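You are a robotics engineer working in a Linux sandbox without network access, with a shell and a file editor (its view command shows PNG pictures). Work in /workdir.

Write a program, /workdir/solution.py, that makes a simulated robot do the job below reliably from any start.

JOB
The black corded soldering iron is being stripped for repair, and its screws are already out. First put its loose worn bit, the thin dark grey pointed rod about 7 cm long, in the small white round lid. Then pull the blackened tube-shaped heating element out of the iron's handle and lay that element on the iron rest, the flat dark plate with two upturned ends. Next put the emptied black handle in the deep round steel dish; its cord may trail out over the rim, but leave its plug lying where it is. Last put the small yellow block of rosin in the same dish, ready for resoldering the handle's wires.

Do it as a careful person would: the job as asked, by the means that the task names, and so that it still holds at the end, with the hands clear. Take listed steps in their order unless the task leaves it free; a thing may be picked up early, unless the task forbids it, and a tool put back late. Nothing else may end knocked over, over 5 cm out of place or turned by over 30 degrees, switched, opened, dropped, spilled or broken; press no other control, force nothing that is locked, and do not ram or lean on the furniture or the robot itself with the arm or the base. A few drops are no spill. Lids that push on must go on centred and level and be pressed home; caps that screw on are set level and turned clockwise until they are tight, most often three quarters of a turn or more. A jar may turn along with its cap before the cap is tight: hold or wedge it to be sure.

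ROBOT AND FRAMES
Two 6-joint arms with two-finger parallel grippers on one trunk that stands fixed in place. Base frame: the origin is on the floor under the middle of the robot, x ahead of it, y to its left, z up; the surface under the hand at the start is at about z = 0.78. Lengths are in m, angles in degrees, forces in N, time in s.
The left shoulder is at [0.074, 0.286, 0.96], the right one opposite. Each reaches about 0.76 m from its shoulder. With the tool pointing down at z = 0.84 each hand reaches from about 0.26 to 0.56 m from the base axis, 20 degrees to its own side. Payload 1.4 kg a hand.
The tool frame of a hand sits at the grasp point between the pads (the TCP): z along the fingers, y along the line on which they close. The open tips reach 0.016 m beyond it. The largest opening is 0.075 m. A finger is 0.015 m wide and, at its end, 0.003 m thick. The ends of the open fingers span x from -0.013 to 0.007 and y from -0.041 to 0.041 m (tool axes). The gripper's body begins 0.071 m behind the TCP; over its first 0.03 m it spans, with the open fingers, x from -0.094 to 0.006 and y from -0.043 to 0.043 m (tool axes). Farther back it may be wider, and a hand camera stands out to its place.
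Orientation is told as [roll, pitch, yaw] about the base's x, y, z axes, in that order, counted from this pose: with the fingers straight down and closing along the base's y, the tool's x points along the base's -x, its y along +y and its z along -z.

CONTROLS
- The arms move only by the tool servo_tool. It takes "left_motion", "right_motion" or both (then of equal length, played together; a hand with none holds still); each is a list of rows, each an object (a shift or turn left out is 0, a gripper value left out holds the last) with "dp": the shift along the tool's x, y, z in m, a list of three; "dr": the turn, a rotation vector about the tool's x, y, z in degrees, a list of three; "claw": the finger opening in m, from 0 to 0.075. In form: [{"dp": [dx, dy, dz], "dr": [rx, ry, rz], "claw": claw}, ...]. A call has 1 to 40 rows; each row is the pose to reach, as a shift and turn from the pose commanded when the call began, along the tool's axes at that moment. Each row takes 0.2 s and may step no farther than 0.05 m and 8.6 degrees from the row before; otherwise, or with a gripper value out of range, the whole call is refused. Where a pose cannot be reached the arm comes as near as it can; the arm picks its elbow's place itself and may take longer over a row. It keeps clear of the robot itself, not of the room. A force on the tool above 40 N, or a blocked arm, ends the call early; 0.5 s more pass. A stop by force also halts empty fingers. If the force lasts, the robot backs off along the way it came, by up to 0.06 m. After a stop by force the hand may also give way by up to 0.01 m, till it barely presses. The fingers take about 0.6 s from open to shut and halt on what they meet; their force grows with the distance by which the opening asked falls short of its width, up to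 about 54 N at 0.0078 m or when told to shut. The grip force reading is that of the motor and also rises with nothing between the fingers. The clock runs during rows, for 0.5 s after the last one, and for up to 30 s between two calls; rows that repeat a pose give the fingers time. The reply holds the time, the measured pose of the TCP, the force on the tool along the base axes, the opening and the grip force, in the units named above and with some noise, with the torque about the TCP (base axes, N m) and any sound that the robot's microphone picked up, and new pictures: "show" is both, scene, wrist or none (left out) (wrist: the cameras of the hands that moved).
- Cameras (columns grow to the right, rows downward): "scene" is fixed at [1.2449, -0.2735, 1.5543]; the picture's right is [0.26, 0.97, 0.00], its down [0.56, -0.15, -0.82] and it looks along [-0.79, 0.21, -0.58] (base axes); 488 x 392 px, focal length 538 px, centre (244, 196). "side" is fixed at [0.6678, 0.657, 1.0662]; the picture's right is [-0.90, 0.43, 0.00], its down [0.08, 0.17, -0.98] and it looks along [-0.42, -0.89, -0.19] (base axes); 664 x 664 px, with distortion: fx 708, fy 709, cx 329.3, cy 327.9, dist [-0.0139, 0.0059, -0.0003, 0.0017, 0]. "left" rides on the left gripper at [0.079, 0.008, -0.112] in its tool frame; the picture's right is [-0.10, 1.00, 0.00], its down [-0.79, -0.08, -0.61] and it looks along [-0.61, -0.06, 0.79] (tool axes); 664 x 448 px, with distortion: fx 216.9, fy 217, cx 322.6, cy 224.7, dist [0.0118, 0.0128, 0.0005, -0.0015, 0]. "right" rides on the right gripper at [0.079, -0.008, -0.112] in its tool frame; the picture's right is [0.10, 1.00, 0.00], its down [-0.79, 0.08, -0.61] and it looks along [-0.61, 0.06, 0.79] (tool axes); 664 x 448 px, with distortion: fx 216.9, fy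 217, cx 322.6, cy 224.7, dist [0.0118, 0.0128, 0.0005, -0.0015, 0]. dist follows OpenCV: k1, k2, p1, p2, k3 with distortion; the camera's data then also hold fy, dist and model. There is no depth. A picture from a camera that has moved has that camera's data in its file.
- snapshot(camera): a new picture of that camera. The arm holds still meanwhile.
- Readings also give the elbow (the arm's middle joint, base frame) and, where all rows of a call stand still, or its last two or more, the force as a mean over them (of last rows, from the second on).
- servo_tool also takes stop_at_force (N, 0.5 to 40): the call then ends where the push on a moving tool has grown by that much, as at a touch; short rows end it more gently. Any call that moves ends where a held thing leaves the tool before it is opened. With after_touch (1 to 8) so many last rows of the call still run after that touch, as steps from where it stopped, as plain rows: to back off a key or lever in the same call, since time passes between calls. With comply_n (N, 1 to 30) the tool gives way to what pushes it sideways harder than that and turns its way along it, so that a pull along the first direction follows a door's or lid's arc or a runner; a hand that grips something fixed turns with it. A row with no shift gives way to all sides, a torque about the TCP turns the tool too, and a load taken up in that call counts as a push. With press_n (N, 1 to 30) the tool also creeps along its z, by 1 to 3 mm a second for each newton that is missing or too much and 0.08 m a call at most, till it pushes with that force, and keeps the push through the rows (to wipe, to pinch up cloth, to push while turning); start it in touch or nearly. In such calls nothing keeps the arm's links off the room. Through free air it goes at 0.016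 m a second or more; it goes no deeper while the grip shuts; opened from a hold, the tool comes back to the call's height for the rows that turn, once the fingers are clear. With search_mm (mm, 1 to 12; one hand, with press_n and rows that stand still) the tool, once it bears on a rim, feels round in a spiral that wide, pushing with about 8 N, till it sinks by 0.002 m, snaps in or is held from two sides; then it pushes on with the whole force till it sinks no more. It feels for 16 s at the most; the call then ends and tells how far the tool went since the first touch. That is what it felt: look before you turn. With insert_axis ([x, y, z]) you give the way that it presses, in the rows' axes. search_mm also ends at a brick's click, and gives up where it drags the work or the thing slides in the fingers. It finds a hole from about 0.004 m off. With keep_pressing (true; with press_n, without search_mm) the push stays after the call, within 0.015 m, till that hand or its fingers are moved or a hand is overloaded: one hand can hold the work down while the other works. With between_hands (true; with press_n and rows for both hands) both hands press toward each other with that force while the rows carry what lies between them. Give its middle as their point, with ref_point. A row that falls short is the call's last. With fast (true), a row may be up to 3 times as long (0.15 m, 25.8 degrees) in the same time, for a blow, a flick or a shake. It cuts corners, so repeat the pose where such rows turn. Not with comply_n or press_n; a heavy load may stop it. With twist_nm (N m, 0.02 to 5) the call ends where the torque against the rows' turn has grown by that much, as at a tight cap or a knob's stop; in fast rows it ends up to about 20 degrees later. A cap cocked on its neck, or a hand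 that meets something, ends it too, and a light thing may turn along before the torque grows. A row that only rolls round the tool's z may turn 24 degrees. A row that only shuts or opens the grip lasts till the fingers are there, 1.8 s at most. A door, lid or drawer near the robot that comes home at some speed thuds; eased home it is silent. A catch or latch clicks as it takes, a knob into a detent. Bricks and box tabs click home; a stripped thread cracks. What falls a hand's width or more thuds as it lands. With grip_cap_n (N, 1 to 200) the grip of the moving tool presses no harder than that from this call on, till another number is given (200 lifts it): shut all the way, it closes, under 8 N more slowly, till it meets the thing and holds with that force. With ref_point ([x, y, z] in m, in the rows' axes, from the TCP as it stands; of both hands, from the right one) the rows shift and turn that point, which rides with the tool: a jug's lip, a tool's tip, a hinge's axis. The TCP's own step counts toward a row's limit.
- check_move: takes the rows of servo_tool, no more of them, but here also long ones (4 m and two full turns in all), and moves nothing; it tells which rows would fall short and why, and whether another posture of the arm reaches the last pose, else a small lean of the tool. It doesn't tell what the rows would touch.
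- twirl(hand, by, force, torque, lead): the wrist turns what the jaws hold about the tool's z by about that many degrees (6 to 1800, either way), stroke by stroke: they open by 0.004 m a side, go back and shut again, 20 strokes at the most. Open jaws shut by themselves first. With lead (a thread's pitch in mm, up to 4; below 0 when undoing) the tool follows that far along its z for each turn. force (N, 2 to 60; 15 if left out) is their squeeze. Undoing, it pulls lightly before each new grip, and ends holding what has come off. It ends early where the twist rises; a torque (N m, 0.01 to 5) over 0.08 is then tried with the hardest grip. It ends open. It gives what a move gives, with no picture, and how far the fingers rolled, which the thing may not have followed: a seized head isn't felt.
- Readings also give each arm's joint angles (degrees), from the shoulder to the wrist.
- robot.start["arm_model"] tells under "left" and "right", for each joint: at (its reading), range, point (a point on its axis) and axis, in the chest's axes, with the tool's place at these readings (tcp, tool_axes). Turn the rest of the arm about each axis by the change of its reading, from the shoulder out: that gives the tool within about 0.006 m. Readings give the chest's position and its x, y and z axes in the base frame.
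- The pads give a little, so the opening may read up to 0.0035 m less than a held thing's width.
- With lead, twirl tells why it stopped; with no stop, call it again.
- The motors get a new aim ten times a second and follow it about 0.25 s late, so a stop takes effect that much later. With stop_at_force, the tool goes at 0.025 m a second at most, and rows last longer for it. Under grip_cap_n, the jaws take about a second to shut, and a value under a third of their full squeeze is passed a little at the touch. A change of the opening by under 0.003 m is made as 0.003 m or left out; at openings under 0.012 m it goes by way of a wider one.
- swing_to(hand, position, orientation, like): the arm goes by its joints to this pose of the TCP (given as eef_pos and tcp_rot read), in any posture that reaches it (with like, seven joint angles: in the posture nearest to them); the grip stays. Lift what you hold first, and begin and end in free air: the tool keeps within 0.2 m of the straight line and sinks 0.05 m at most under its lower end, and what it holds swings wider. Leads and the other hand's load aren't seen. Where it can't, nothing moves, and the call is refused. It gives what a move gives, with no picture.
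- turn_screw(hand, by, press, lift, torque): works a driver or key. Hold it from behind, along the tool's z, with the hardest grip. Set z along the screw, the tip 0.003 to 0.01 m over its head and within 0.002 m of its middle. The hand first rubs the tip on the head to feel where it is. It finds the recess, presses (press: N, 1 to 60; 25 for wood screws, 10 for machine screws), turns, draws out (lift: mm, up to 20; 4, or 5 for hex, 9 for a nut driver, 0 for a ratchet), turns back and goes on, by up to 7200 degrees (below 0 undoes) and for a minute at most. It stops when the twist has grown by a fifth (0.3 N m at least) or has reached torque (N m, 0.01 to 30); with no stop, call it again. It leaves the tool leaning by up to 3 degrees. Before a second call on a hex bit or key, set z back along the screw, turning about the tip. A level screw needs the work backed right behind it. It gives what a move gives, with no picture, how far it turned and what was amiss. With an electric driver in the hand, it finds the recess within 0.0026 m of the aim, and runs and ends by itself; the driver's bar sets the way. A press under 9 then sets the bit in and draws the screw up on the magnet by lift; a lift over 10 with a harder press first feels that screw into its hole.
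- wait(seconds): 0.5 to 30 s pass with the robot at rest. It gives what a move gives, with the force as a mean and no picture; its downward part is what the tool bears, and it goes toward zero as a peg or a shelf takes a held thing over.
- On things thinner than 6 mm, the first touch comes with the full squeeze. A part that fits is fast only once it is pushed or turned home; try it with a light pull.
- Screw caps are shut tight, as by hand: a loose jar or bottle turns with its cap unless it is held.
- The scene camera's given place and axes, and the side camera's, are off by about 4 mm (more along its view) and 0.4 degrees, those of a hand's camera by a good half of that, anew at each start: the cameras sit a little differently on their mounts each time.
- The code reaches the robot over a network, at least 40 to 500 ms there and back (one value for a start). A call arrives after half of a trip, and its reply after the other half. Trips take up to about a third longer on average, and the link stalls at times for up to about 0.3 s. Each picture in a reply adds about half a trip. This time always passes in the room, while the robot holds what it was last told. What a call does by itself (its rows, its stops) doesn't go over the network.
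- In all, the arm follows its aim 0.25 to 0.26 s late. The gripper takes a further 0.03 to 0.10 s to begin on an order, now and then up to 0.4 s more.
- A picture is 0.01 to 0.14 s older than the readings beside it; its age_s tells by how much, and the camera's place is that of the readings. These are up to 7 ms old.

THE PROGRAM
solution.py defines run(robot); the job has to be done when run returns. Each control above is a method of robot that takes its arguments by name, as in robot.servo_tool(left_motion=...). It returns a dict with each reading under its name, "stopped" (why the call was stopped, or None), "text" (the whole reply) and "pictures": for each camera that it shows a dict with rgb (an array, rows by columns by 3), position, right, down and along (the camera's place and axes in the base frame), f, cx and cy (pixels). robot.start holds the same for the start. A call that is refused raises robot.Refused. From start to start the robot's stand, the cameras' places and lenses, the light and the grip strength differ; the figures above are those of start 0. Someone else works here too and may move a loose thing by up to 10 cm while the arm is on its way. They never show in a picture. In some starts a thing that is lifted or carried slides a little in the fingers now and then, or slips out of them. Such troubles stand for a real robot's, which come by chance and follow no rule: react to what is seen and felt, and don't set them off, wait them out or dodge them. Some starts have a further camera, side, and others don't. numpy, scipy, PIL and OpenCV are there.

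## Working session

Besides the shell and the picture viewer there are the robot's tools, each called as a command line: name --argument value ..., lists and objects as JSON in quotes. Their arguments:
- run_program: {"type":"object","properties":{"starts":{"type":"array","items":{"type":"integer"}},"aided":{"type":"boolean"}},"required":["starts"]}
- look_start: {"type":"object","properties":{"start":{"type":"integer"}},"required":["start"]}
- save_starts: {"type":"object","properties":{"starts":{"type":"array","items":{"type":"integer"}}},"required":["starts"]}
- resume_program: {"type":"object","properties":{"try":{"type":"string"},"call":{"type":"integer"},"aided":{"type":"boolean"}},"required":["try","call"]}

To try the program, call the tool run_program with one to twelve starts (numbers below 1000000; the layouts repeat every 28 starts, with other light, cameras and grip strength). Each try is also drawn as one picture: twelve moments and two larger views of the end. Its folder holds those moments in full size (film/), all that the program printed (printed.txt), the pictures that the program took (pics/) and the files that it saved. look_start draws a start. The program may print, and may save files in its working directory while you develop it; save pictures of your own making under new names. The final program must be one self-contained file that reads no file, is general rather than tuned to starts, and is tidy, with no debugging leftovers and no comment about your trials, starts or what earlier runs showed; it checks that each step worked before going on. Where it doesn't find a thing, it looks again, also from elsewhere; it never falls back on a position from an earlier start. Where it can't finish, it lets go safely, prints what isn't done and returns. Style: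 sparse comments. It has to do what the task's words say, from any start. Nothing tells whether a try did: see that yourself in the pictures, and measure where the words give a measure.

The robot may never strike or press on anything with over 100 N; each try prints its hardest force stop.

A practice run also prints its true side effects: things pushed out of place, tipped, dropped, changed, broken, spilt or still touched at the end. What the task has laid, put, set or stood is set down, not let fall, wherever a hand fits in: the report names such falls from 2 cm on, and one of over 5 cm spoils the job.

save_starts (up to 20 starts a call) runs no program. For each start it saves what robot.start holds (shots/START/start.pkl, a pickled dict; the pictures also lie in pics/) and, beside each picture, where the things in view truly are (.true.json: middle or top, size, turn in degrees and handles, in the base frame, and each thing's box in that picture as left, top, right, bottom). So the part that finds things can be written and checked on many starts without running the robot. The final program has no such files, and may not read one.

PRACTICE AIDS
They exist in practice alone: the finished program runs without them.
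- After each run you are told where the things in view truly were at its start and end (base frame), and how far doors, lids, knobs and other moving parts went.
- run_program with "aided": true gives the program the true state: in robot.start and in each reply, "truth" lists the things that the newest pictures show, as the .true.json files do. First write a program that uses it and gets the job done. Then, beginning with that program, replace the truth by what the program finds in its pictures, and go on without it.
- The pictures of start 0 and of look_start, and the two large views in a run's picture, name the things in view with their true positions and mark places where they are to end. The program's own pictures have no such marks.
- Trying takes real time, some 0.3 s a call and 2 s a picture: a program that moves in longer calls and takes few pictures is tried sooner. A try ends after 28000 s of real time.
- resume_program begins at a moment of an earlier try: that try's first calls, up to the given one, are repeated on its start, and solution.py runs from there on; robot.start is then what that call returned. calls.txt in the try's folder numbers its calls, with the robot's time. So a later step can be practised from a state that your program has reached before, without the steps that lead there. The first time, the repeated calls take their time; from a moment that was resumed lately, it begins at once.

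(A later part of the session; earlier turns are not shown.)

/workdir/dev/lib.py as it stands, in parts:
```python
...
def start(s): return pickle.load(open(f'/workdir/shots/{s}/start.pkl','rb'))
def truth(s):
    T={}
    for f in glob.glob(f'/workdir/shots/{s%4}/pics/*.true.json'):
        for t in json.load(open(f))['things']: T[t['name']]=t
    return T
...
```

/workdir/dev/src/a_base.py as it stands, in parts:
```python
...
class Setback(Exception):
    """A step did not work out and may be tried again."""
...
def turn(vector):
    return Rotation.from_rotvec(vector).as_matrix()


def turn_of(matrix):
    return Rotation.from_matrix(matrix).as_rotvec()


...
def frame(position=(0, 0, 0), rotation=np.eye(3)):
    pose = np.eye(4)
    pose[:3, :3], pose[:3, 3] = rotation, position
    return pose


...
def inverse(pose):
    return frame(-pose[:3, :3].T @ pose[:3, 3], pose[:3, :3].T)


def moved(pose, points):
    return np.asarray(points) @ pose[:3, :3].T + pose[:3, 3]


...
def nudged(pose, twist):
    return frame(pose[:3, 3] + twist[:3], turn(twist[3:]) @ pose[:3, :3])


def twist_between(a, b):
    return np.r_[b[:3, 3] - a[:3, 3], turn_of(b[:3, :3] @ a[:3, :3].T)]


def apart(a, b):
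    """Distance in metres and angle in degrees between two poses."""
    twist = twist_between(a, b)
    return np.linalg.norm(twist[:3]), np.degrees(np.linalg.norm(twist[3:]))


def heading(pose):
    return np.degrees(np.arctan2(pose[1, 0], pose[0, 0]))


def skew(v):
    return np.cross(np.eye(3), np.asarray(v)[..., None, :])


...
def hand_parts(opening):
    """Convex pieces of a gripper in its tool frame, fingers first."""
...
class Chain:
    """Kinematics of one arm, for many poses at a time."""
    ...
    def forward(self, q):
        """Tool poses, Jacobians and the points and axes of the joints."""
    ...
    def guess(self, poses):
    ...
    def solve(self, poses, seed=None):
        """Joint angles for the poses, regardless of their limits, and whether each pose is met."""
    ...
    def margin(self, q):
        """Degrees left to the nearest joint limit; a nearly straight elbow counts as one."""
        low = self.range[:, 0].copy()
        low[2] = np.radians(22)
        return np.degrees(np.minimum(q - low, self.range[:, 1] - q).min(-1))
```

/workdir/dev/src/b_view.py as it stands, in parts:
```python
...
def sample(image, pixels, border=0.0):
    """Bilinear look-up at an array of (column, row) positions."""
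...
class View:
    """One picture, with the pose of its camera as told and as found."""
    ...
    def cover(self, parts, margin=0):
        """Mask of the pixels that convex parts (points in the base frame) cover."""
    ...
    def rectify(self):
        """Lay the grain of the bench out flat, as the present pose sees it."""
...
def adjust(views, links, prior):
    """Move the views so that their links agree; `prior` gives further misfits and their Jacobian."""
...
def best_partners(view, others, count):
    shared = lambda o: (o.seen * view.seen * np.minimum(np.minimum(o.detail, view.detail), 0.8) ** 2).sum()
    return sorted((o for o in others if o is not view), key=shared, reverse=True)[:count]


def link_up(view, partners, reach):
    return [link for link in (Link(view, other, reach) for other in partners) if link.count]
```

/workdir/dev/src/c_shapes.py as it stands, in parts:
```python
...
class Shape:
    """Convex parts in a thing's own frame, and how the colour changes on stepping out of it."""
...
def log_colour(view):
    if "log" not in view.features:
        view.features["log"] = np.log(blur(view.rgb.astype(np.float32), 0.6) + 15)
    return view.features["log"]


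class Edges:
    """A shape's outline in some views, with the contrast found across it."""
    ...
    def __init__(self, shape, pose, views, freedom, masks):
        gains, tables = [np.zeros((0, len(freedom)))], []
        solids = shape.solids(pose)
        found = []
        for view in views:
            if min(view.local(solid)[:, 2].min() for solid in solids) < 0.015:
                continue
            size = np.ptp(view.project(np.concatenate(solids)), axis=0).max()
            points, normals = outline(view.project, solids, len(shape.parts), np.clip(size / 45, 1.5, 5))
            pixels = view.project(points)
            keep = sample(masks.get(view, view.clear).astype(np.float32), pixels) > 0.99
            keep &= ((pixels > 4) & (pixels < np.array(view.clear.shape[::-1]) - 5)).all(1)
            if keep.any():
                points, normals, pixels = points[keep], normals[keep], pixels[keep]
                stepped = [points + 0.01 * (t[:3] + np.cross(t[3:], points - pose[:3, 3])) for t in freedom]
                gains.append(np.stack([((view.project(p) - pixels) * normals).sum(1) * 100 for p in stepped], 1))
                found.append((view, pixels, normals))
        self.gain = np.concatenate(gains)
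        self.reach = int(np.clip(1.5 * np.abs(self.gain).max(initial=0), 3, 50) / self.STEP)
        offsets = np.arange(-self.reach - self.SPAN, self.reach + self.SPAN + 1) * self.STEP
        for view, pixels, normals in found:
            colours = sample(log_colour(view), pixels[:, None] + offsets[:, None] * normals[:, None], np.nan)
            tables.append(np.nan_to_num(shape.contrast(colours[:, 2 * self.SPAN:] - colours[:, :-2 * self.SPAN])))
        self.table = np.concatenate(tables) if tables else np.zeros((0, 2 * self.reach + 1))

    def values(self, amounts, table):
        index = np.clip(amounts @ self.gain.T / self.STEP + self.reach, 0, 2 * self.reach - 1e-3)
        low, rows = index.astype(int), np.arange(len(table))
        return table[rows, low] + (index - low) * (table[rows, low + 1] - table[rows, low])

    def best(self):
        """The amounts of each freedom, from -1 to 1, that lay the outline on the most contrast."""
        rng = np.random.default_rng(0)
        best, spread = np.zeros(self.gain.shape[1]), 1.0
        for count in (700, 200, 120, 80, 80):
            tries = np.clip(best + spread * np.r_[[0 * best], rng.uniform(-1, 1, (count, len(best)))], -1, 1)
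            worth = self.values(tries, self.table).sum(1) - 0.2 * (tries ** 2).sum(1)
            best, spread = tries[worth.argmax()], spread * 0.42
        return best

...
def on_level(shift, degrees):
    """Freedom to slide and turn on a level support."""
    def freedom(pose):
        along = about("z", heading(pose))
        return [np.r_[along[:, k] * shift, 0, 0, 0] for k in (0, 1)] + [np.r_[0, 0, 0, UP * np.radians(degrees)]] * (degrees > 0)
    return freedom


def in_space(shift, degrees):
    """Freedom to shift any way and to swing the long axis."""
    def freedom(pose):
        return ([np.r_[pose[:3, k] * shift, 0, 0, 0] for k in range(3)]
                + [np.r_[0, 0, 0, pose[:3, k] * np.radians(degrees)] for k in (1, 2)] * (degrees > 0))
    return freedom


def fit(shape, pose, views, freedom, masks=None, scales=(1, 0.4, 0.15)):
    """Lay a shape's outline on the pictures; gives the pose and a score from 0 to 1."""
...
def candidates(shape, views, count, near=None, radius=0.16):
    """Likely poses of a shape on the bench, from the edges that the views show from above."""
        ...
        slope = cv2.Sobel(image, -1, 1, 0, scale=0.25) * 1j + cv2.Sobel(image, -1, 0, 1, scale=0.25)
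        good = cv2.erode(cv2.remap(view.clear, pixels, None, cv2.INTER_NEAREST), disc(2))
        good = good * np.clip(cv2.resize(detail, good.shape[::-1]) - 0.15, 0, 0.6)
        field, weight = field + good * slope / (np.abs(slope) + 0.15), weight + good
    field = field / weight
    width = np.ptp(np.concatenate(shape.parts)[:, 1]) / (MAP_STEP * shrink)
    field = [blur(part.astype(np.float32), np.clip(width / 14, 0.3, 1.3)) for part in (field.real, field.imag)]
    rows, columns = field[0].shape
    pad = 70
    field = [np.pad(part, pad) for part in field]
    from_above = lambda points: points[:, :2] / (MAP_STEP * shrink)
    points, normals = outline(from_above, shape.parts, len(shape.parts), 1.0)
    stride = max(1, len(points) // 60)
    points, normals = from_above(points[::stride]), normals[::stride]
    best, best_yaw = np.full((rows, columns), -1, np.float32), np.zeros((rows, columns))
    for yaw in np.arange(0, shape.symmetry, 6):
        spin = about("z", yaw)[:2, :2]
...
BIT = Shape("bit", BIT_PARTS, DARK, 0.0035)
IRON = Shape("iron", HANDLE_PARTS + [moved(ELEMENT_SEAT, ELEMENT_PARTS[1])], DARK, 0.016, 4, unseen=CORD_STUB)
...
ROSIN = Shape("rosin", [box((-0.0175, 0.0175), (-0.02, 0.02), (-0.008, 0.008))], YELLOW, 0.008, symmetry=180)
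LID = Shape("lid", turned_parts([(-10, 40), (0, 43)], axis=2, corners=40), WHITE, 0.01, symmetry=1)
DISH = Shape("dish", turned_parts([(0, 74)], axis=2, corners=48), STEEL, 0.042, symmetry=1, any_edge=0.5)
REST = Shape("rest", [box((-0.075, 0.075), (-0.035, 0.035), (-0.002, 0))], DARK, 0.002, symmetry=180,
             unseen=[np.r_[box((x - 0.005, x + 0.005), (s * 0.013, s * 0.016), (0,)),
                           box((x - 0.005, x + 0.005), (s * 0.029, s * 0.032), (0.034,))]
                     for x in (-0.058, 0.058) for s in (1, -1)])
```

View /workdir/dev/m1.png

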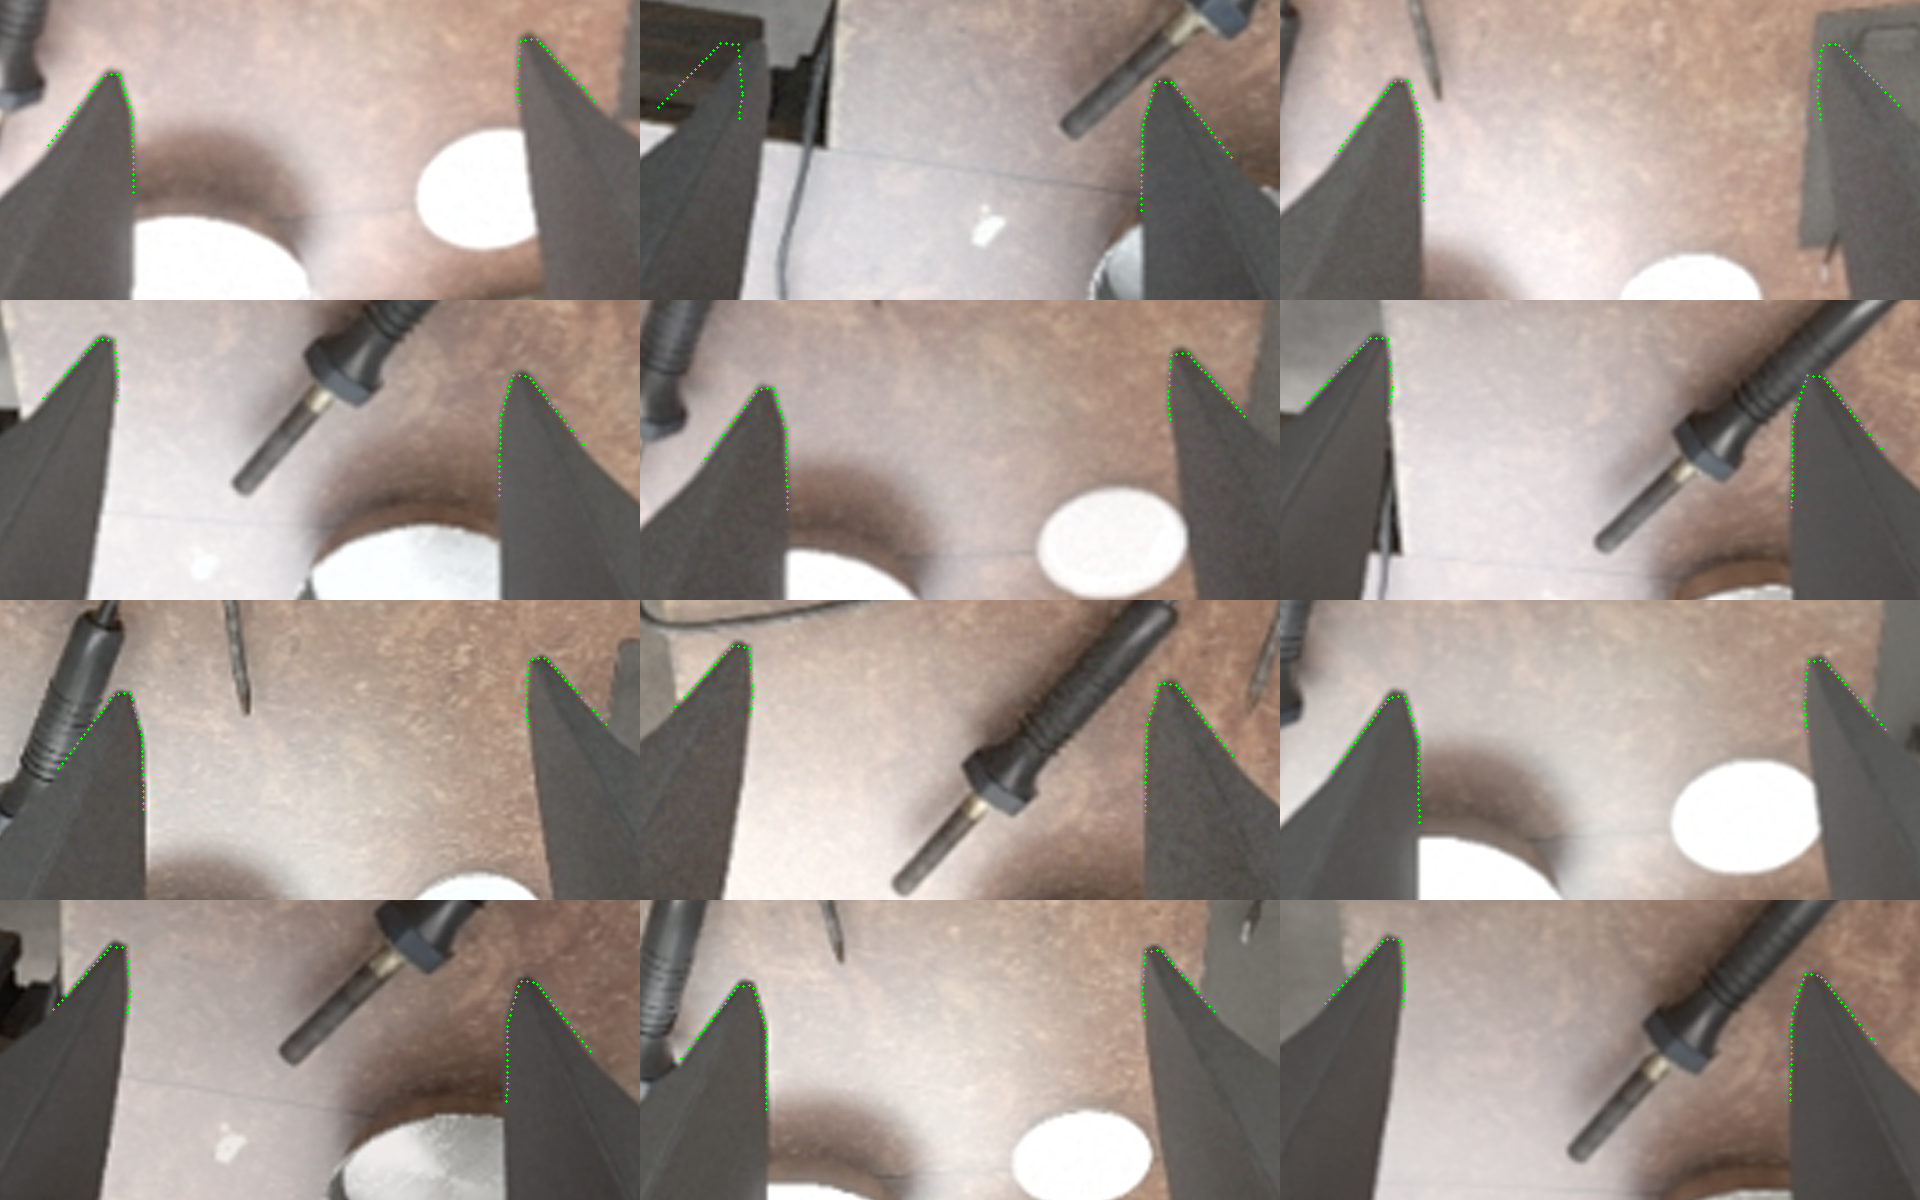

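```bash
cd /workdir; python3 - <<'E'
import re
s=open('dev/src/c_shapes.py').read()
s=s.replace('''        offsets = np.arange(-self.reach - self.SPAN, self.reach + self.SPAN + 1) * self.STEP
        for view, pixels, normals in found:
            colours = sample(log_colour(view), pixels[:, None] + offsets[:, None] * normals[:, None], np.nan)
''','''        offsets = np.arange(-self.reach - self.SPAN, self.reach + self.SPAN + 1) * self.STEP
        for view, pixels, normals in found:
            colours = sample(log_colour(view), pixels[:, None] + offsets[:, None] * normals[:, None], np.nan)
''')
s=s.replace('''        index = np.clip(amounts @ self.gain.T / self.STEP + self.reach, 0, 2 * self.reach - 1e-3)
        low, rows = index.astype(int), np.arange(len(table))
        return table[rows, low] + (index - low) * (table[rows, low + 1] - table[rows, low])
''','''        index = np.clip(amounts @ self.gain.T / self.STEP + self.reach, 1, 2 * self.reach - 1)
        nearest, rows = np.round(index).astype(int), np.arange(len(self.table))
        before, here, after = (self.table[rows, nearest + k] for k in (-1, 0, 1))
        part = index - nearest
        return here + part * (after - before) / 2 + (part ** 2 + 0.25) * (after + before - 2 * here) / 2
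''').replace("def values(self, amounts, table):","def values(self, amounts):").replace("self.values(tries, self.table)","self.values(tries)")
open('dev/src/c_shapes.py','w').write(s)
E
cat > dev/f2.py <<'E'
exec(open('/workdir/dev/lib.py').read())
from scipy.optimize import minimize
def fingers(p):
    xn,xf,t0,xfu,tu,xnu,gap,g0=np.array(p)/1000; zu=-0.016
    parts=[np.array([[x,s*(0.0375+g+y),z] for x,z,t,g in[(xn,0.016,t0,g0),(xf,0.016,t0,g0),(xnu,zu,tu,gap),(xfu,zu,tu*0.5,gap)] for y in(0,t)]) for s in(1,-1)]
    rest=[box((-0.06,0.012),(s*0.03,s*0.07),(zu+0.002,-0.06)) for s in (1,-1)]
    return Shape('f',parts,(0.6,0.4,0),unseen=rest)
p=np.array([6,-4,3,-31,9,7,0,0.])
D=[]
for s in range(40):
    d=start(s)
    for h in SIDES:
        v=View(h,d['pictures'][h]); tool=frame(d[h+'_eef_pos'],Rotation.from_euler('xyz',d[h+'_tcp_rot'],degrees=True).as_matrix()@DOWN_TOOL)
        pose,sc=fit(fingers(p),tool,[v],in_space(0.006,0))
        if sc>0.66: D.append([v,tool,pose,h])
print(len(D))
for it in range(4):
    off=np.array([(inverse(t)@q)[:3,3] for v,t,q,h in D]); print('mean',off.mean(0)*1000,'sd',off.std(0)*1000,[off[[d[3]==h for d in D]].mean(0)*1000 for h in SIDES])
    m=off.mean(0)*[1,0,1]
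    for d in D: d[2]=d[2]@frame(-m)
    def cost(p):
        F=fingers(p); tot=[]
        for v,t,q,h in D[::2]:
            E=Edges(F,q,[v],np.array(in_space(0.0001,0)(q)),{}); tot.append(E.table[:,E.reach].mean())
        return -np.mean(tot)
    r=minimize(cost,p,method='Powell',options=dict(maxfev=250,xtol=0.1,ftol=1e-3),bounds=[(x-2,x+2) for x in p]); p=r.x; print(p,r.fun)
    sc=[]
    for d in D: d[2],s=fit(fingers(p),d[2],[d[0]],in_space(0.002,0)); sc.append(s)
    print(np.mean(sc))
E
time python3 dev/f2.py
```

```text
58
mean [-0.9825 -0.0151 -0.9599] sd [1.9673 1.4948 2.114 ] [array([-1.1369, -0.1292, -0.5833]), array([-0.7475,  0.1585, -1.5331])]
[  4.9343  -4.9043   2.6121 -30.9349   8.0431   6.8227  -0.1913   0.2699] -0.7519837
0.7458272837689406
mean [ 0.0584 -0.0096 -0.1644] sd [1.9637 1.4997 2.1626] [array([-0.0732, -0.1156,  0.2088]), array([ 0.2587,  0.1516, -0.7322])]
[  4.9527  -4.8902   2.6664 -32.1483   7.904    6.6387   0.1985   0.3347] -0.7512396
0.7439542887210606
mean [-0.126  -0.0077  0.0509] sd [1.9739 1.5019 2.1293] [array([-0.2452, -0.132 ,  0.4219]), array([ 0.0553,  0.1813, -0.5136])]
[  4.9807  -5.9459   2.4031 -31.4331   7.9077   6.4864   0.2831   0.4979] -0.75722384
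0.747753804554262
mean [-0.1036 -0.015   0.2005] sd [1.9726 1.502  2.1472] [array([-0.2237, -0.1545,  0.5462]), array([ 0.0791,  0.1974, -0.3254])]
[  4.9241  -6.0318   2.3678 -31.4756   7.8941   6.499    0.2489   0.4963] -0.75786513
0.7474473688485299
real	0m19.310s
user	0m18.950s
sys	0m0.428s
```

```bash
cd /workdir; cat >> dev/src/c_shapes.py <<'E'
FINGERTIPS = Shape(
    "fingertips",
    [np.array([[x, side * (37.8 + y), z] for x, z, thick in
               ((5, 16, 2.5), (-5.7, 16, 2.5), (6.5, -16, 7.9), (-31.5, -16, 4)) for y in (0, thick)]) / 1000
     for side in (1, -1)],
    (0.6, 0.4, 0.0), unseen=[box((-0.06, 0.012), (side * 0.03, side * 0.07), (-0.014, -0.06)) for side in (1, -1)])
E
cat > dev/src/d_rig.py <<'E'


# ---------------------------------------------------------------- the robot

def line(start, end, stride, degrees=5.0):
    """Poses along a straight way, easing in and out."""
    twist = twist_between(start, end)
    distance, angle = apart(start, end)
    return [nudged(start, share * twist) for share in eased(max(distance / stride, angle / degrees))]


def eased(steps):
    count = int(np.ceil(1.5 * steps + 1e-6))
    t = np.arange(1, count + 1) / count
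    return t * t * (3 - 2 * t)


class Hand:
    """An arm's readings, and the error in them that its camera has shown."""

    def __init__(self, name, start):
        self.name, self.side = name, SIDES[name]
        self.chain = Chain(start["arm_model"][name], start)
        self.read(start)
        self.told_mount = inverse(self.told) @ View(name, start["pictures"][name]).told
        self.mount = self.told_mount.copy()
        self.offset, self.rest = np.zeros(6), np.zeros(6)
        self.sightings = []
        self.holding = self.in_hand = None

    def read(self, reply):
        get = lambda key: reply[f"{self.name}_{key}"]
        self.told = frame(get("eef_pos"), Rotation.from_euler("xyz", get("tcp_rot"), degrees=True).as_matrix() @ DOWN_TOOL)
        self.q = self.chain.solve(self.told, np.radians(get("joint angles"))[Chain.JOINTS])[0][0]
        self.opening, self.force = get("grip_width"), np.array(get("contact_force"))

    def true_poses(self, q):
        return [nudged(pose, self.rest) for pose in self.chain.forward(q + self.offset)[0]]

    @property
    def pose(self):
        return self.true_poses(self.q)[0]

    def joints_for(self, poses, seed=None):
        """Joint readings at which the tool truly is at these poses, and the room left to the limits."""
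        poses = np.array(poses).reshape(-1, 4, 4)
        poses[:, :3, 3] -= self.rest[:3]
        poses[:, :3, :3] = turn(-self.rest[3:]) @ poses[:, :3, :3]
        q, met = self.chain.solve(poses, seed)
        return q - self.offset, np.where(met, self.chain.margin(q - self.offset), -90)

    def learn(self, view):
        """Take the error of the readings from a located picture: joint offsets, and what they leave over."""
        told, true = view.told @ inverse(self.told_mount), view.pose @ inverse(self.mount)
        q = self.chain.solve(told, self.chain.guess(told[None]))[0]
        weight = np.array([1, 1, 1, 0.2, 0.2, 0.2])
        self.sightings.append((self.chain.forward(q)[1][0] * weight[:, None], twist_between(told, true) * weight))
        gains, errors = (np.concatenate(column) for column in zip(*self.sightings))
        self.offset = np.linalg.solve(gains.T @ gains + 0.002 * np.eye(6), gains.T @ errors)
        self.rest = twist_between(self.chain.forward(q + self.offset)[0][0], true)

    def solids(self, with_camera=True):
        """Convex pieces of the gripper and the arm where they are now."""
        parts = [moved(self.pose, part) for part in hand_parts(self.opening) + CAMERA_PARTS * with_camera]
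        _, _, points, axes = self.chain.forward(self.q + self.offset)
        joints = [points[0, 0] - 0.04 * UP, *points[0, 1:4], points[0, 5]]
        ball = box((-1, 1), (-1, 1), (-1, 1)) * 0.036
        parts += [np.r_[a + ball, b + ball] for a, b in zip(joints, joints[1:])]
        outward = axes[0, 4] * np.sign(axes[0, 4] @ (points[0, 4] - points[0, 5]))
        return parts + [np.r_[points[0, 4] + 0.8 * ball, points[0, 4] + 0.04 * outward + 0.8 * ball]]


class Rig:
    """Moves the hands by their true poses and takes located pictures."""

    def __init__(self, robot):
        self.robot = robot
        self.hands = {name: Hand(name, robot.start) for name in SIDES}
        self.fixed, self.keyframes = {}, []

    def other(self, hand):
        return next(h for h in self.hands.values() if h is not hand)

    def servo(self, rows, **options):
        reply = self.robot.servo_tool(**{f"{hand.name}_motion": part for hand, part in rows.items()}, **options)
        for hand in self.hands.values():
            hand.read(reply)
        return reply["stopped"]

    def play(self, joints, claw=None, **options):
        """Run through joint readings (a path for each hand); gives why it stopped early, if it did."""
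        paths = {hand: hand.chain.forward(q)[0] for hand, q in joints.items()}
        count = max(map(len, paths.values()))
        for first in range(0, count, 40):
            rows = {}
            for hand, path in paths.items():
                steps = [inverse(hand.told) @ path[min(k, len(path) - 1)] for k in range(first, min(first + 40, count))]
                rows[hand] = [{"dp": step[:3, 3].tolist(), "dr": np.degrees(turn_of(step[:3, :3])).tolist()} for step in steps]
                if claw is not None:
                    rows[hand][0]["claw"] = float(claw)
            stopped = self.servo(rows, **options)
            if stopped:
                return stopped
        return None

    def follow(self, hand, poses, claw=None, **options):
        q, room = hand.joints_for(poses, hand.q)
        if room.min() < -3:
            raise Setback(f"the {hand.name} arm cannot follow its way")
        return self.play({hand: q}, claw, **options)

    def slide(self, hand, goal, stride=0.02, claw=None, **options):
        return self.follow(hand, line(hand.pose, goal, stride), claw, **options)

    def settle(self, hand, goal, within=0.0012):
        for _ in range(3):
            distance, angle = apart(hand.pose, goal)
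            if distance < within and angle < 1:
                break
            if self.slide(hand, goal):
                break

    def swing_path(self, hand, goal, stride):
        """Joint readings to a pose: the TCP goes straight where it can while the joints turn evenly."""
        start, end = hand.pose, hand.joints_for(goal)[0][0]
        steps = max(apart(start, goal)[0] / stride, np.degrees(np.abs(end - hand.q)).sum() / 10, apart(start, goal)[1] / 4.5)
        shares = eased(steps)[:, None]
        even = hand.q + shares * (end - hand.q)
        poses = np.array(hand.true_poses(even))
        poses[:, :3, 3] = start[:3, 3] + shares * (goal[:3, 3] - start[:3, 3])
        straight, room = hand.joints_for(poses, even)
        return straight if room.min() > min(0, room[0]) - 1 else even

    def grip(self, hand, opening, **options):
        return self.servo({hand: [{"claw": float(opening)}] * 3}, **options)

    def view_of(self, camera, picture):
        view = View(camera, picture)
        if camera in self.hands:
            hand = self.hands[camera]
            told = view.told @ inverse(hand.told_mount)
            view.pose = hand.true_poses(hand.chain.solve(told, hand.q)[0])[0] @ hand.mount
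        elif camera in self.fixed:
            view.pose, view.located = self.fixed[camera].pose.copy(), True
        view.clear = 1 - view.cover([s for h in self.hands.values() for s in h.solids(h.name != camera)], 7)
        return view

    def snap(self, camera):
        return self.view_of(camera, self.robot.snapshot(camera=camera)["pictures"][camera])

    def look(self, hand):
        """A picture from a hand's camera, located on the bench's grain where enough of that shows."""
        view = self.snap(hand.name)
        expected = view.pose.copy()
        view.rectify()
        weights = np.diag([100.0] * 3 + [30.0] * 3)
        prior = lambda _: (weights @ twist_between(expected, view.pose), weights)
        for reach in (20, 5):
            links = link_up(view, best_partners(view, self.keyframes, 3), reach)
            if not links:
                view.pose = expected
                return view
            adjust([view], links, prior)
            view.rectify()
        distance, angle = apart(expected, view.pose)
        if distance > 0.03 or angle > 8:
            view.pose = expected
            return view
        view.located = True
        hand.learn(view)
        known = np.max([k.seen * k.detail for k in self.keyframes], 0)
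        if sum(link.count for link in links) > 150 and (view.seen * view.detail > 1.6 * known + 0.1).sum() > 150:
            self.keyframes.append(view)
        return view

    def survey_prior(self, views):
        misfit, jacobian = np.zeros((len(views), 6)), np.zeros((6 * len(views),) * 2)
        for k, view in enumerate(views):
            gain = np.eye(6)
            if view.camera in self.hands:
                hand = self.hands[view.camera]
                tool = view.pose @ inverse(hand.mount)
                error = twist_between(view.told @ inverse(hand.told_mount), tool)
                gain[:3, 3:] = -skew(tool[:3, 3] - view.pose[:3, 3])
                weights = np.diag([1 / 0.005] * 3 + [1 / 0.08] * 3)
            else:
                error = twist_between(view.told, view.pose)
                weights = np.eye(6) / 0.005
                weights[:3, :3] = np.diag([1 / 0.003, 1 / 0.003, 1 / 0.007]) @ view.told[:3, :3].T
            misfit[k] = weights @ error
            jacobian[6 * k:6 * k + 6, 6 * k:6 * k + 6] = weights @ gain
        return misfit.ravel(), jacobian

    def map_bench(self, views):
        """Set the cameras' mounts by the fingertips, then locate all the views together."""
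        for hand in self.hands.values():
            own = [View(hand.name, {**picture_of(v), "position": hand.told_mount[:3, 3],
                                    **dict(zip(("right", "down", "along"), hand.told_mount[:3, :3].T))})
                   for v in views if v.camera == hand.name]
            tips, score = fit(FINGERTIPS, frame(), own, in_space(0.006, 0), scales=(1, 0.6, 0.3, 0.1))
            if score > 0.4:
                hand.mount = inverse(tips) @ hand.told_mount
        for reach in (55, 16, 4):
            for view in views:
                view.rectify()
            pairs = {frozenset((v, o)): (v, o) for v in views for o in best_partners(v, views, 3)}
            links = [link for a, b in pairs.values() for link in link_up(a, [b], reach)]
            adjust(views, links, self.survey_prior)
        for view in views:
            view.rectify()
            view.located = any(view in (link.a, link.b) for link in links)
            if view.camera not in self.hands:
                self.fixed[view.camera] = view
            elif view.located:
                self.hands[view.camera].learn(view)
        self.keyframes = [view for view in views if view.located]


def picture_of(view):
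    return {"rgb": view.rgb, "f": view.focal[0], "fy": view.focal[1], "cx": view.centre[0] + 0.5,
            "cy": view.centre[1] + 0.5, "dist": view.dist}
E
cat > dev/t1.py <<'E'
exec(open('/workdir/dev/lib.py').read())
class Fake: pass
TN={'bit':'old soldering bit','iron':'soldering iron','rosin':'block of rosin','lid':'cloudy tub lid','dish':'steel parts dish','rest':'soldering iron rest'}
out={}
for s in range(int(sys.argv[1]),int(sys.argv[2])):
    r=Fake(); r.start=start(s); t0=time.time()
    rig=Rig(r); V=[rig.view_of(c,p) for c,p in r.start['pictures'].items()]
    rig.map_bench(V); T=truth(s)
    print(s,'loc',[v.located for v in V],round(time.time()-t0,1))
    for sh in (BIT,IRON,ROSIN,LID,DISH,REST):
        t0=time.time()
        res=sorted([fit(sh,c,V,on_level(0.008,8 if sh.symmetry>1 else 0)) for c in candidates(sh,V,6)],key=lambda x:-x[1])
        p,sc=res[0]; tr=np.array(T[TN[sh.name]]['centre'])
        wrong=[round(float(b),2) for a,b in res if np.linalg.norm(a[:2,3]-tr[:2])>0.02]
        print('   ',sh.name.ljust(6),((p[:2,3]-tr[:2])*1000).round(1),round(heading(p),1),'score',round(float(sc),2),'wrong',wrong[:2],round(time.time()-t0,1))
E
time python3 dev/t1.py 0 8
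```

```text
0 loc [True, True, True, True] 2.3
    bit    [2.2 0.9] -0.4 score 0.68 wrong [0.53, 0.47] 0.6Traceback (most recent call last):
  File "/workdir/dev/t1.py", line 12, in <module>
    res=sorted([fit(sh,c,V,on_level(0.008,8 if sh.symmetry>1 else 0)) for c in candidates(sh,V,6)],key=lambda x:-x[1])
                                                                               ~~~~~~~~~~^^^^^^^^
  File "/workdir/dev/src/c_shapes.py", line 177, in candidates
    cv2.scaleAdd(part[i:i + rows, j:j + columns], share, total, total)
    ~~~~~~~~~~~~^^^^^^^^^^^^^^^^^^^^^^^^^^^^^^^^^^^^^^^^^^^^^^^^^^^^^^
cv2.error: OpenCV(4.12.0) /io/opencv/modules/core/src/matmul.dispatch.cpp:657: error: (-215:Assertion failed) src1.size == src2.size in function 'scaleAdd'


real	0m3.563s
user	0m3.385s
sys	0m0.335s
```

```bash
cd /workdir; sed -i 's/    pad = 70/    pad = 80/' dev/src/c_shapes.py; time python3 dev/t1.py 0 10
```

```text
0 loc [True, True, True, True] 2.4
    bit    [2.2 0.9] -0.4 score 0.68 wrong [0.53, 0.47] 0.5
    iron   [1.2 0.9] -31.5 score 0.75 wrong [0.3, 0.21] 0.6
    rosin  [1.5 1.2] -0.2 score 0.51 wrong [0.12, 0.1] 0.3
    lid    [-0.  -0.9] 0.0 score 0.78 wrong [0.24, 0.23] 0.3
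    dish   [0.4 2.2] 0.0 score 0.67 wrong [0.35, 0.33] 0.2
    rest   [ 1.1 -0.6] -0.2 score 0.71 wrong [0.29, 0.27] 0.4
1 loc [True, True, True, True] 2.0
    bit    [-0.1 -2.1] -0.4 score 0.71 wrong [0.51, 0.5] 0.6
    iron   [ 0.1 -1.9] -31.9 score 0.74 wrong [0.36, 0.31] 0.7
    rosin  [ 0.1 -1.3] -0.7 score 0.52 wrong [0.14, 0.1] 0.4
    lid    [-0.7 -0.7] 0.0 score 0.7 wrong [0.26, 0.25] 0.2
    dish   [-1.3 -2. ] 0.0 score 0.72 wrong [0.23, 0.22] 0.2
    rest   [-0.3 -2.5] 0.1 score 0.71 wrong [0.3, 0.26] 0.4
2 loc [True, True, True, True] 2.3
    bit    [-0.9 -2.4] -0.1 score 0.67 wrong [0.46, 0.38] 0.6
    iron   [-1.6 -2.8] -31.6 score 0.7 wrong [0.3, 0.26] 0.6
    rosin  [-1.  -2.9] 0.2 score 0.53 wrong [0.1, 0.09] 0.4
    lid    [-1.6 -2.9] 0.0 score 0.53 wrong [0.23, 0.16] 0.2
    dish   [-2.6 -2.9] 0.0 score 0.66 wrong [0.23, 0.2] 0.3
    rest   [-1.1 -3.1] -0.1 score 0.71 wrong [0.33, 0.26] 0.4
3 loc [True, True, True, True] 2.3
    bit    [0.8 2.2] 0.0 score 0.73 wrong [0.52, 0.48] 0.6
    iron   [-0.1  2. ] -31.7 score 0.69 wrong [0.32, 0.25] 0.6
    rosin  [0.9 2.4] -0.5 score 0.53 wrong [0.12, 0.1] 0.4
    lid    [0.3 0.8] 0.0 score 0.79 wrong [0.32, 0.21] 0.2
    dish   [-1.5  2.4] 0.0 score 0.75 wrong [0.31, 0.21] 0.2
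    rest   [0.3 1.2] -0.2 score 0.72 wrong [0.31, 0.25] 0.4
4 loc [True, True, True, True] 2.0
    bit    [-0.7  1.3] -0.1 score 0.69 wrong [0.43, 0.42] 0.5
    iron   [-1.4  1. ] -31.5 score 0.72 wrong [0.28, 0.24] 0.8
    rosin  [-0.9  1.2] -0.3 score 0.54 wrong [0.18, 0.13] 0.4
    lid    [-2.1 -0.5] 0.0 score 0.78 wrong [0.19, 0.18] 0.3
    dish   [-3.1  2.1] 0.0 score 0.71 wrong [0.27, 0.26] 0.2
    rest   [-1.5 -0.1] -0.1 score 0.71 wrong [0.36, 0.3] 0.4
5 loc [True, True, True, True] 2.0
    bit    [1.  3.7] -0.4 score 0.71 wrong [0.7, 0.55] 0.5
    iron   [0.2 2.7] -31.8 score 0.67 wrong [0.3, 0.19] 0.6
    rosin  [-0.4  3.1] -0.3 score 0.53 wrong [0.13, 0.12] 0.3
    lid    [-0.1  1.9] 0.0 score 0.75 wrong [0.2, 0.2] 0.2
    dish   [0.1 3.5] 0.0 score 0.7 wrong [0.25, 0.2] 0.2
    rest   [0.9 2.8] -0.3 score 0.73 wrong [0.3, 0.25] 0.4
6 loc [True, True, True, True] 1.9
    bit    [-0.2 -2.3] -0.2 score 0.7 wrong [0.47, 0.46] 0.5
    iron   [-0.1 -2.3] -31.9 score 0.71 wrong [0.33, 0.28] 0.6
    rosin  [-0.1 -2.3] 0.8 score 0.54 wrong [0.24, 0.13] 0.3
    lid    [-1.8 -1.6] 0.0 score 0.64 wrong [0.22, 0.19] 0.2
    dish   [-0.8 -3.2] 0.0 score 0.63 wrong [0.24, 0.23] 0.3
    rest   [-1.2 -2.1] -0.0 score 0.71 wrong [0.28, 0.25] 0.5
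7 loc [True, True, True, True] 1.9
    bit    [1.7 3.4] -0.3 score 0.67 wrong [0.48, 0.47] 0.5
    iron   [1.6 3.7] -32.0 score 0.66 wrong [0.28, 0.27] 0.6
    rosin  [1.4 3.9] -1.2 score 0.54 wrong [0.12, 0.09] 0.3
    lid    [1.2 3.8] 0.0 score 0.71 wrong [0.26, 0.17] 0.2
    dish   [-0.8  3.4] 0.0 score 0.72 wrong [0.2, 0.19] 0.3
    rest   [1.  3.1] -0.0 score 0.71 wrong [0.32, 0.25] 0.4
8 loc [True, True, True, True] 2.0
    bit    [4.  5.1] -0.4 score 0.7 wrong [0.47, 0.47] 0.5
    iron   [2.9 4.4] -31.7 score 0.74 wrong [0.36, 0.31] 0.5
    rosin  [2.8 4.8] -0.7 score 0.54 wrong [0.2, 0.12] 0.3
    lid    [3.2 3.3] 0.0 score 0.77 wrong [0.2, 0.2] 0.2
    dish   [2.5 4.4] 0.0 score 0.67 wrong [0.24, 0.24] 0.3
    rest   [4.  4.1] -0.3 score 0.72 wrong [0.29, 0.27] 0.5
9 loc [True, True, True, True] 1.9
    bit    [-0.4 -1.1] -0.3 score 0.64 wrong [0.5, 0.44] 0.5
    iron   [-1.  -0.5] -31.8 score 0.72 wrong [0.3, 0.29] 0.6
    rosin  [-0.7 -0.5] -1.1 score 0.55 wrong [0.13, 0.13] 0.3
    lid    [-2.2 -0.9] 0.0 score 0.77 wrong [0.21, 0.18] 0.2
    dish   [-2.8 -1.5] 0.0 score 0.73 wrong [0.21, 0.2] 0.2
    rest   [-1.3 -1.6] -0.0 score 0.72 wrong [0.32, 0.23] 0.4
real	0m45.575s
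user	0m55.459s
sys	0m1.519s
```

```bash
cd /workdir; ls; ls dev dev/src; wc -l dev/src/*.py; cat dev/src/a_base.py
```

```text
dev
pics
runs
shots
solution.py
start0
dev:
f1.py
f2.py
lib.py
m1.png
m2.png
mont.py
o1.py
o2.py
o3.py
p1.py
p2.py
poses3.pkl
src
summ.py
summ.txt
summ2.py
t1.py
tile.py
zoom.py

dev/src:
a_base.py
b_view.py
c_shapes.py
d_rig.py
  168 dev/src/a_base.py
  191 dev/src/b_view.py
  217 dev/src/c_shapes.py
  221 dev/src/d_rig.py
  797 total
"""Strip a soldering iron: bit to the lid, element to the rest, handle and rosin to the dish.

The hand cameras are located from the grain of the bench, which also gives the true pose of each
hand. Things are found by fitting their outlines, and are looked at again before and after each move.
"""
import itertools

import cv2
import numpy as np
from scipy.spatial.transform import Rotation

BENCH = 0.78
UP = np.array([0.0, 0.0, 1.0])
DOWN_TOOL = np.diag([-1.0, 1.0, -1.0])
SIDES = {"left": 1, "right": -1}
FULL_OPEN = 0.075
TIP = np.array([0.001, 0.0, 0.016])


class Setback(Exception):
    """A step did not work out and may be tried again."""


# ---------------------------------------------------------------- geometry

def turn(vector):
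    return Rotation.from_rotvec(vector).as_matrix()


def turn_of(matrix):
    return Rotation.from_matrix(matrix).as_rotvec()


def about(axis, degrees):
    return turn(np.eye(3)["xyz".index(axis)] * np.radians(degrees))


def frame(position=(0, 0, 0), rotation=np.eye(3)):
    pose = np.eye(4)
    pose[:3, :3], pose[:3, 3] = rotation, position
    return pose


def frame_of_axes(position, axes):
    u, _, v = np.linalg.svd(np.array(axes, float).T)
    return frame(position, u @ v)


def inverse(pose):
    return frame(-pose[:3, :3].T @ pose[:3, 3], pose[:3, :3].T)


def moved(pose, points):
    return np.asarray(points) @ pose[:3, :3].T + pose[:3, 3]


def shifted(pose, by):
    return frame(pose[:3, 3] + by, pose[:3, :3])


def nudged(pose, twist):
    return frame(pose[:3, 3] + twist[:3], turn(twist[3:]) @ pose[:3, :3])


def twist_between(a, b):
    return np.r_[b[:3, 3] - a[:3, 3], turn_of(b[:3, :3] @ a[:3, :3].T)]


def apart(a, b):
    """Distance in metres and angle in degrees between two poses."""
    twist = twist_between(a, b)
    return np.linalg.norm(twist[:3]), np.degrees(np.linalg.norm(twist[3:]))


def heading(pose):
    return np.degrees(np.arctan2(pose[1, 0], pose[0, 0]))


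def skew(v):
    return np.cross(np.eye(3), np.asarray(v)[..., None, :])


def tool_pose(position, yaw=0.0, lean=0.0):
    """Fingers down, leaning forward by `lean` towards the heading `yaw`."""
    return frame(position, about("z", yaw) @ about("y", -lean) @ DOWN_TOOL)


def box(xs, ys, zs):
    return np.array(list(itertools.product(xs, ys, zs)), float)


def hand_parts(opening):
    """Convex pieces of a gripper in its tool frame, fingers first."""
    blade = [(0.007, 0.016, 0.003), (-0.005, 0.016, 0.003), (-0.05, -0.035, 0.012),
             (0.009, -0.058, 0.028), (-0.05, -0.058, 0.028)]
    heel = [(-0.05, -0.035, 0.012), (-0.092, -0.05, 0.02), (-0.092, -0.07, 0.028),
            (0.009, -0.07, 0.028), (0.009, -0.056, 0.028)]
    parts = [np.array([[x, side * (opening / 2 + y), z] for x, z, thick in corners for y in (0, thick)])
             for corners in (blade, heel) for side in (1, -1)]
    return parts + [box((-0.094, 0.009), (-0.047, 0.047), (-0.06, -0.088)),
                    box((-0.09, -0.012), (-0.03, 0.03), (-0.08, -0.2))]


CAMERA_PARTS = [box((-0.015, 0.08), (-0.01, 0.01), (-0.117, -0.127)),
                box((0.072, 0.103), (-0.02, 0.02), (-0.107, -0.139))]


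class Chain:
    """Kinematics of one arm, for many poses at a time."""

    JOINTS = [0, 1, 3, 4, 5, 6]

    def __init__(self, model, reading):
        chest = frame_of_axes(reading["chest position"], reading["chest axes"])
        pick = lambda key: np.array(model[key], float)[self.JOINTS]
        self.at, self.range = np.radians(pick("at")), np.radians(pick("range"))
        self.points = moved(chest, pick("point"))
        self.axes = pick("axis") @ chest[:3, :3].T
        self.axes /= np.linalg.norm(self.axes, axis=1)[:, None]
        self.tool = chest @ frame_of_axes(model["tcp"], model["tool_axes"])

    def forward(self, q):
        """Tool poses, Jacobians and the points and axes of the joints."""
        q = np.atleast_2d(q)
        pose = np.tile(np.eye(4), (len(q), 1, 1))
        points, axes = [], []
        for i, (point, axis) in enumerate(zip(self.points, self.axes)):
            points.append(pose[:, :3, :3] @ point + pose[:, :3, 3])
            axes.append(pose[:, :3, :3] @ axis)
            step = np.tile(np.eye(4), (len(q), 1, 1))
            step[:, :3, :3] = turn(np.outer(q[:, i] - self.at[i], axis))
            step[:, :3, 3] = point - step[:, :3, :3] @ point
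            pose = pose @ step
        pose = pose @ self.tool
        points, axes = np.stack(points, 1), np.stack(axes, 1)
        jacobian = np.concatenate([np.cross(axes, pose[:, None, :3, 3] - points), axes], 2)
        return pose, jacobian.transpose(0, 2, 1), points, axes

    def guess(self, poses):
        reach = poses[:, :2, 3] - self.points[0, :2]
        bearing = np.arctan2(reach[:, 1], reach[:, 0])
        yaw = np.arctan2(-poses[:, 0, 1], poses[:, 1, 1])
        q = np.tile(np.radians([0, 20, 95, 50, 90, 0]), (len(poses), 1))
        q[:, 0] = bearing * np.sign(self.axes[0, 2])
        q[:, 5] = ((bearing - yaw + np.pi) % (2 * np.pi) - np.pi) * np.sign(self.axes[0, 2])
        return q

    def solve(self, poses, seed=None):
        """Joint angles for the poses, regardless of their limits, and whether each pose is met."""
        poses = np.reshape(poses, (-1, 4, 4))
        q = self.guess(poses) if seed is None else np.array(np.broadcast_to(seed, (len(poses), 6)))
        for _ in range(20):
            now, jacobian, _, _ = self.forward(q)
            error = np.c_[poses[:, :3, 3] - now[:, :3, 3],
                          turn_of(poses[:, :3, :3] @ now[:, :3, :3].transpose(0, 2, 1))]
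            met = np.abs(error).max(1) < 1e-4
            if met.all():
                break
            back = jacobian.transpose(0, 2, 1)
            step = np.linalg.solve(back @ jacobian + 1e-5 * np.eye(6), back @ error[..., None])[..., 0]
            q += step / np.maximum(1, np.abs(step).max(1, keepdims=True) / 0.4)
        return q, met

    def margin(self, q):
        """Degrees left to the nearest joint limit; a nearly straight elbow counts as one."""
        low = self.range[:, 0].copy()
        low[2] = np.radians(22)
        return np.degrees(np.minimum(q - low, self.range[:, 1] - q).min(-1))
```

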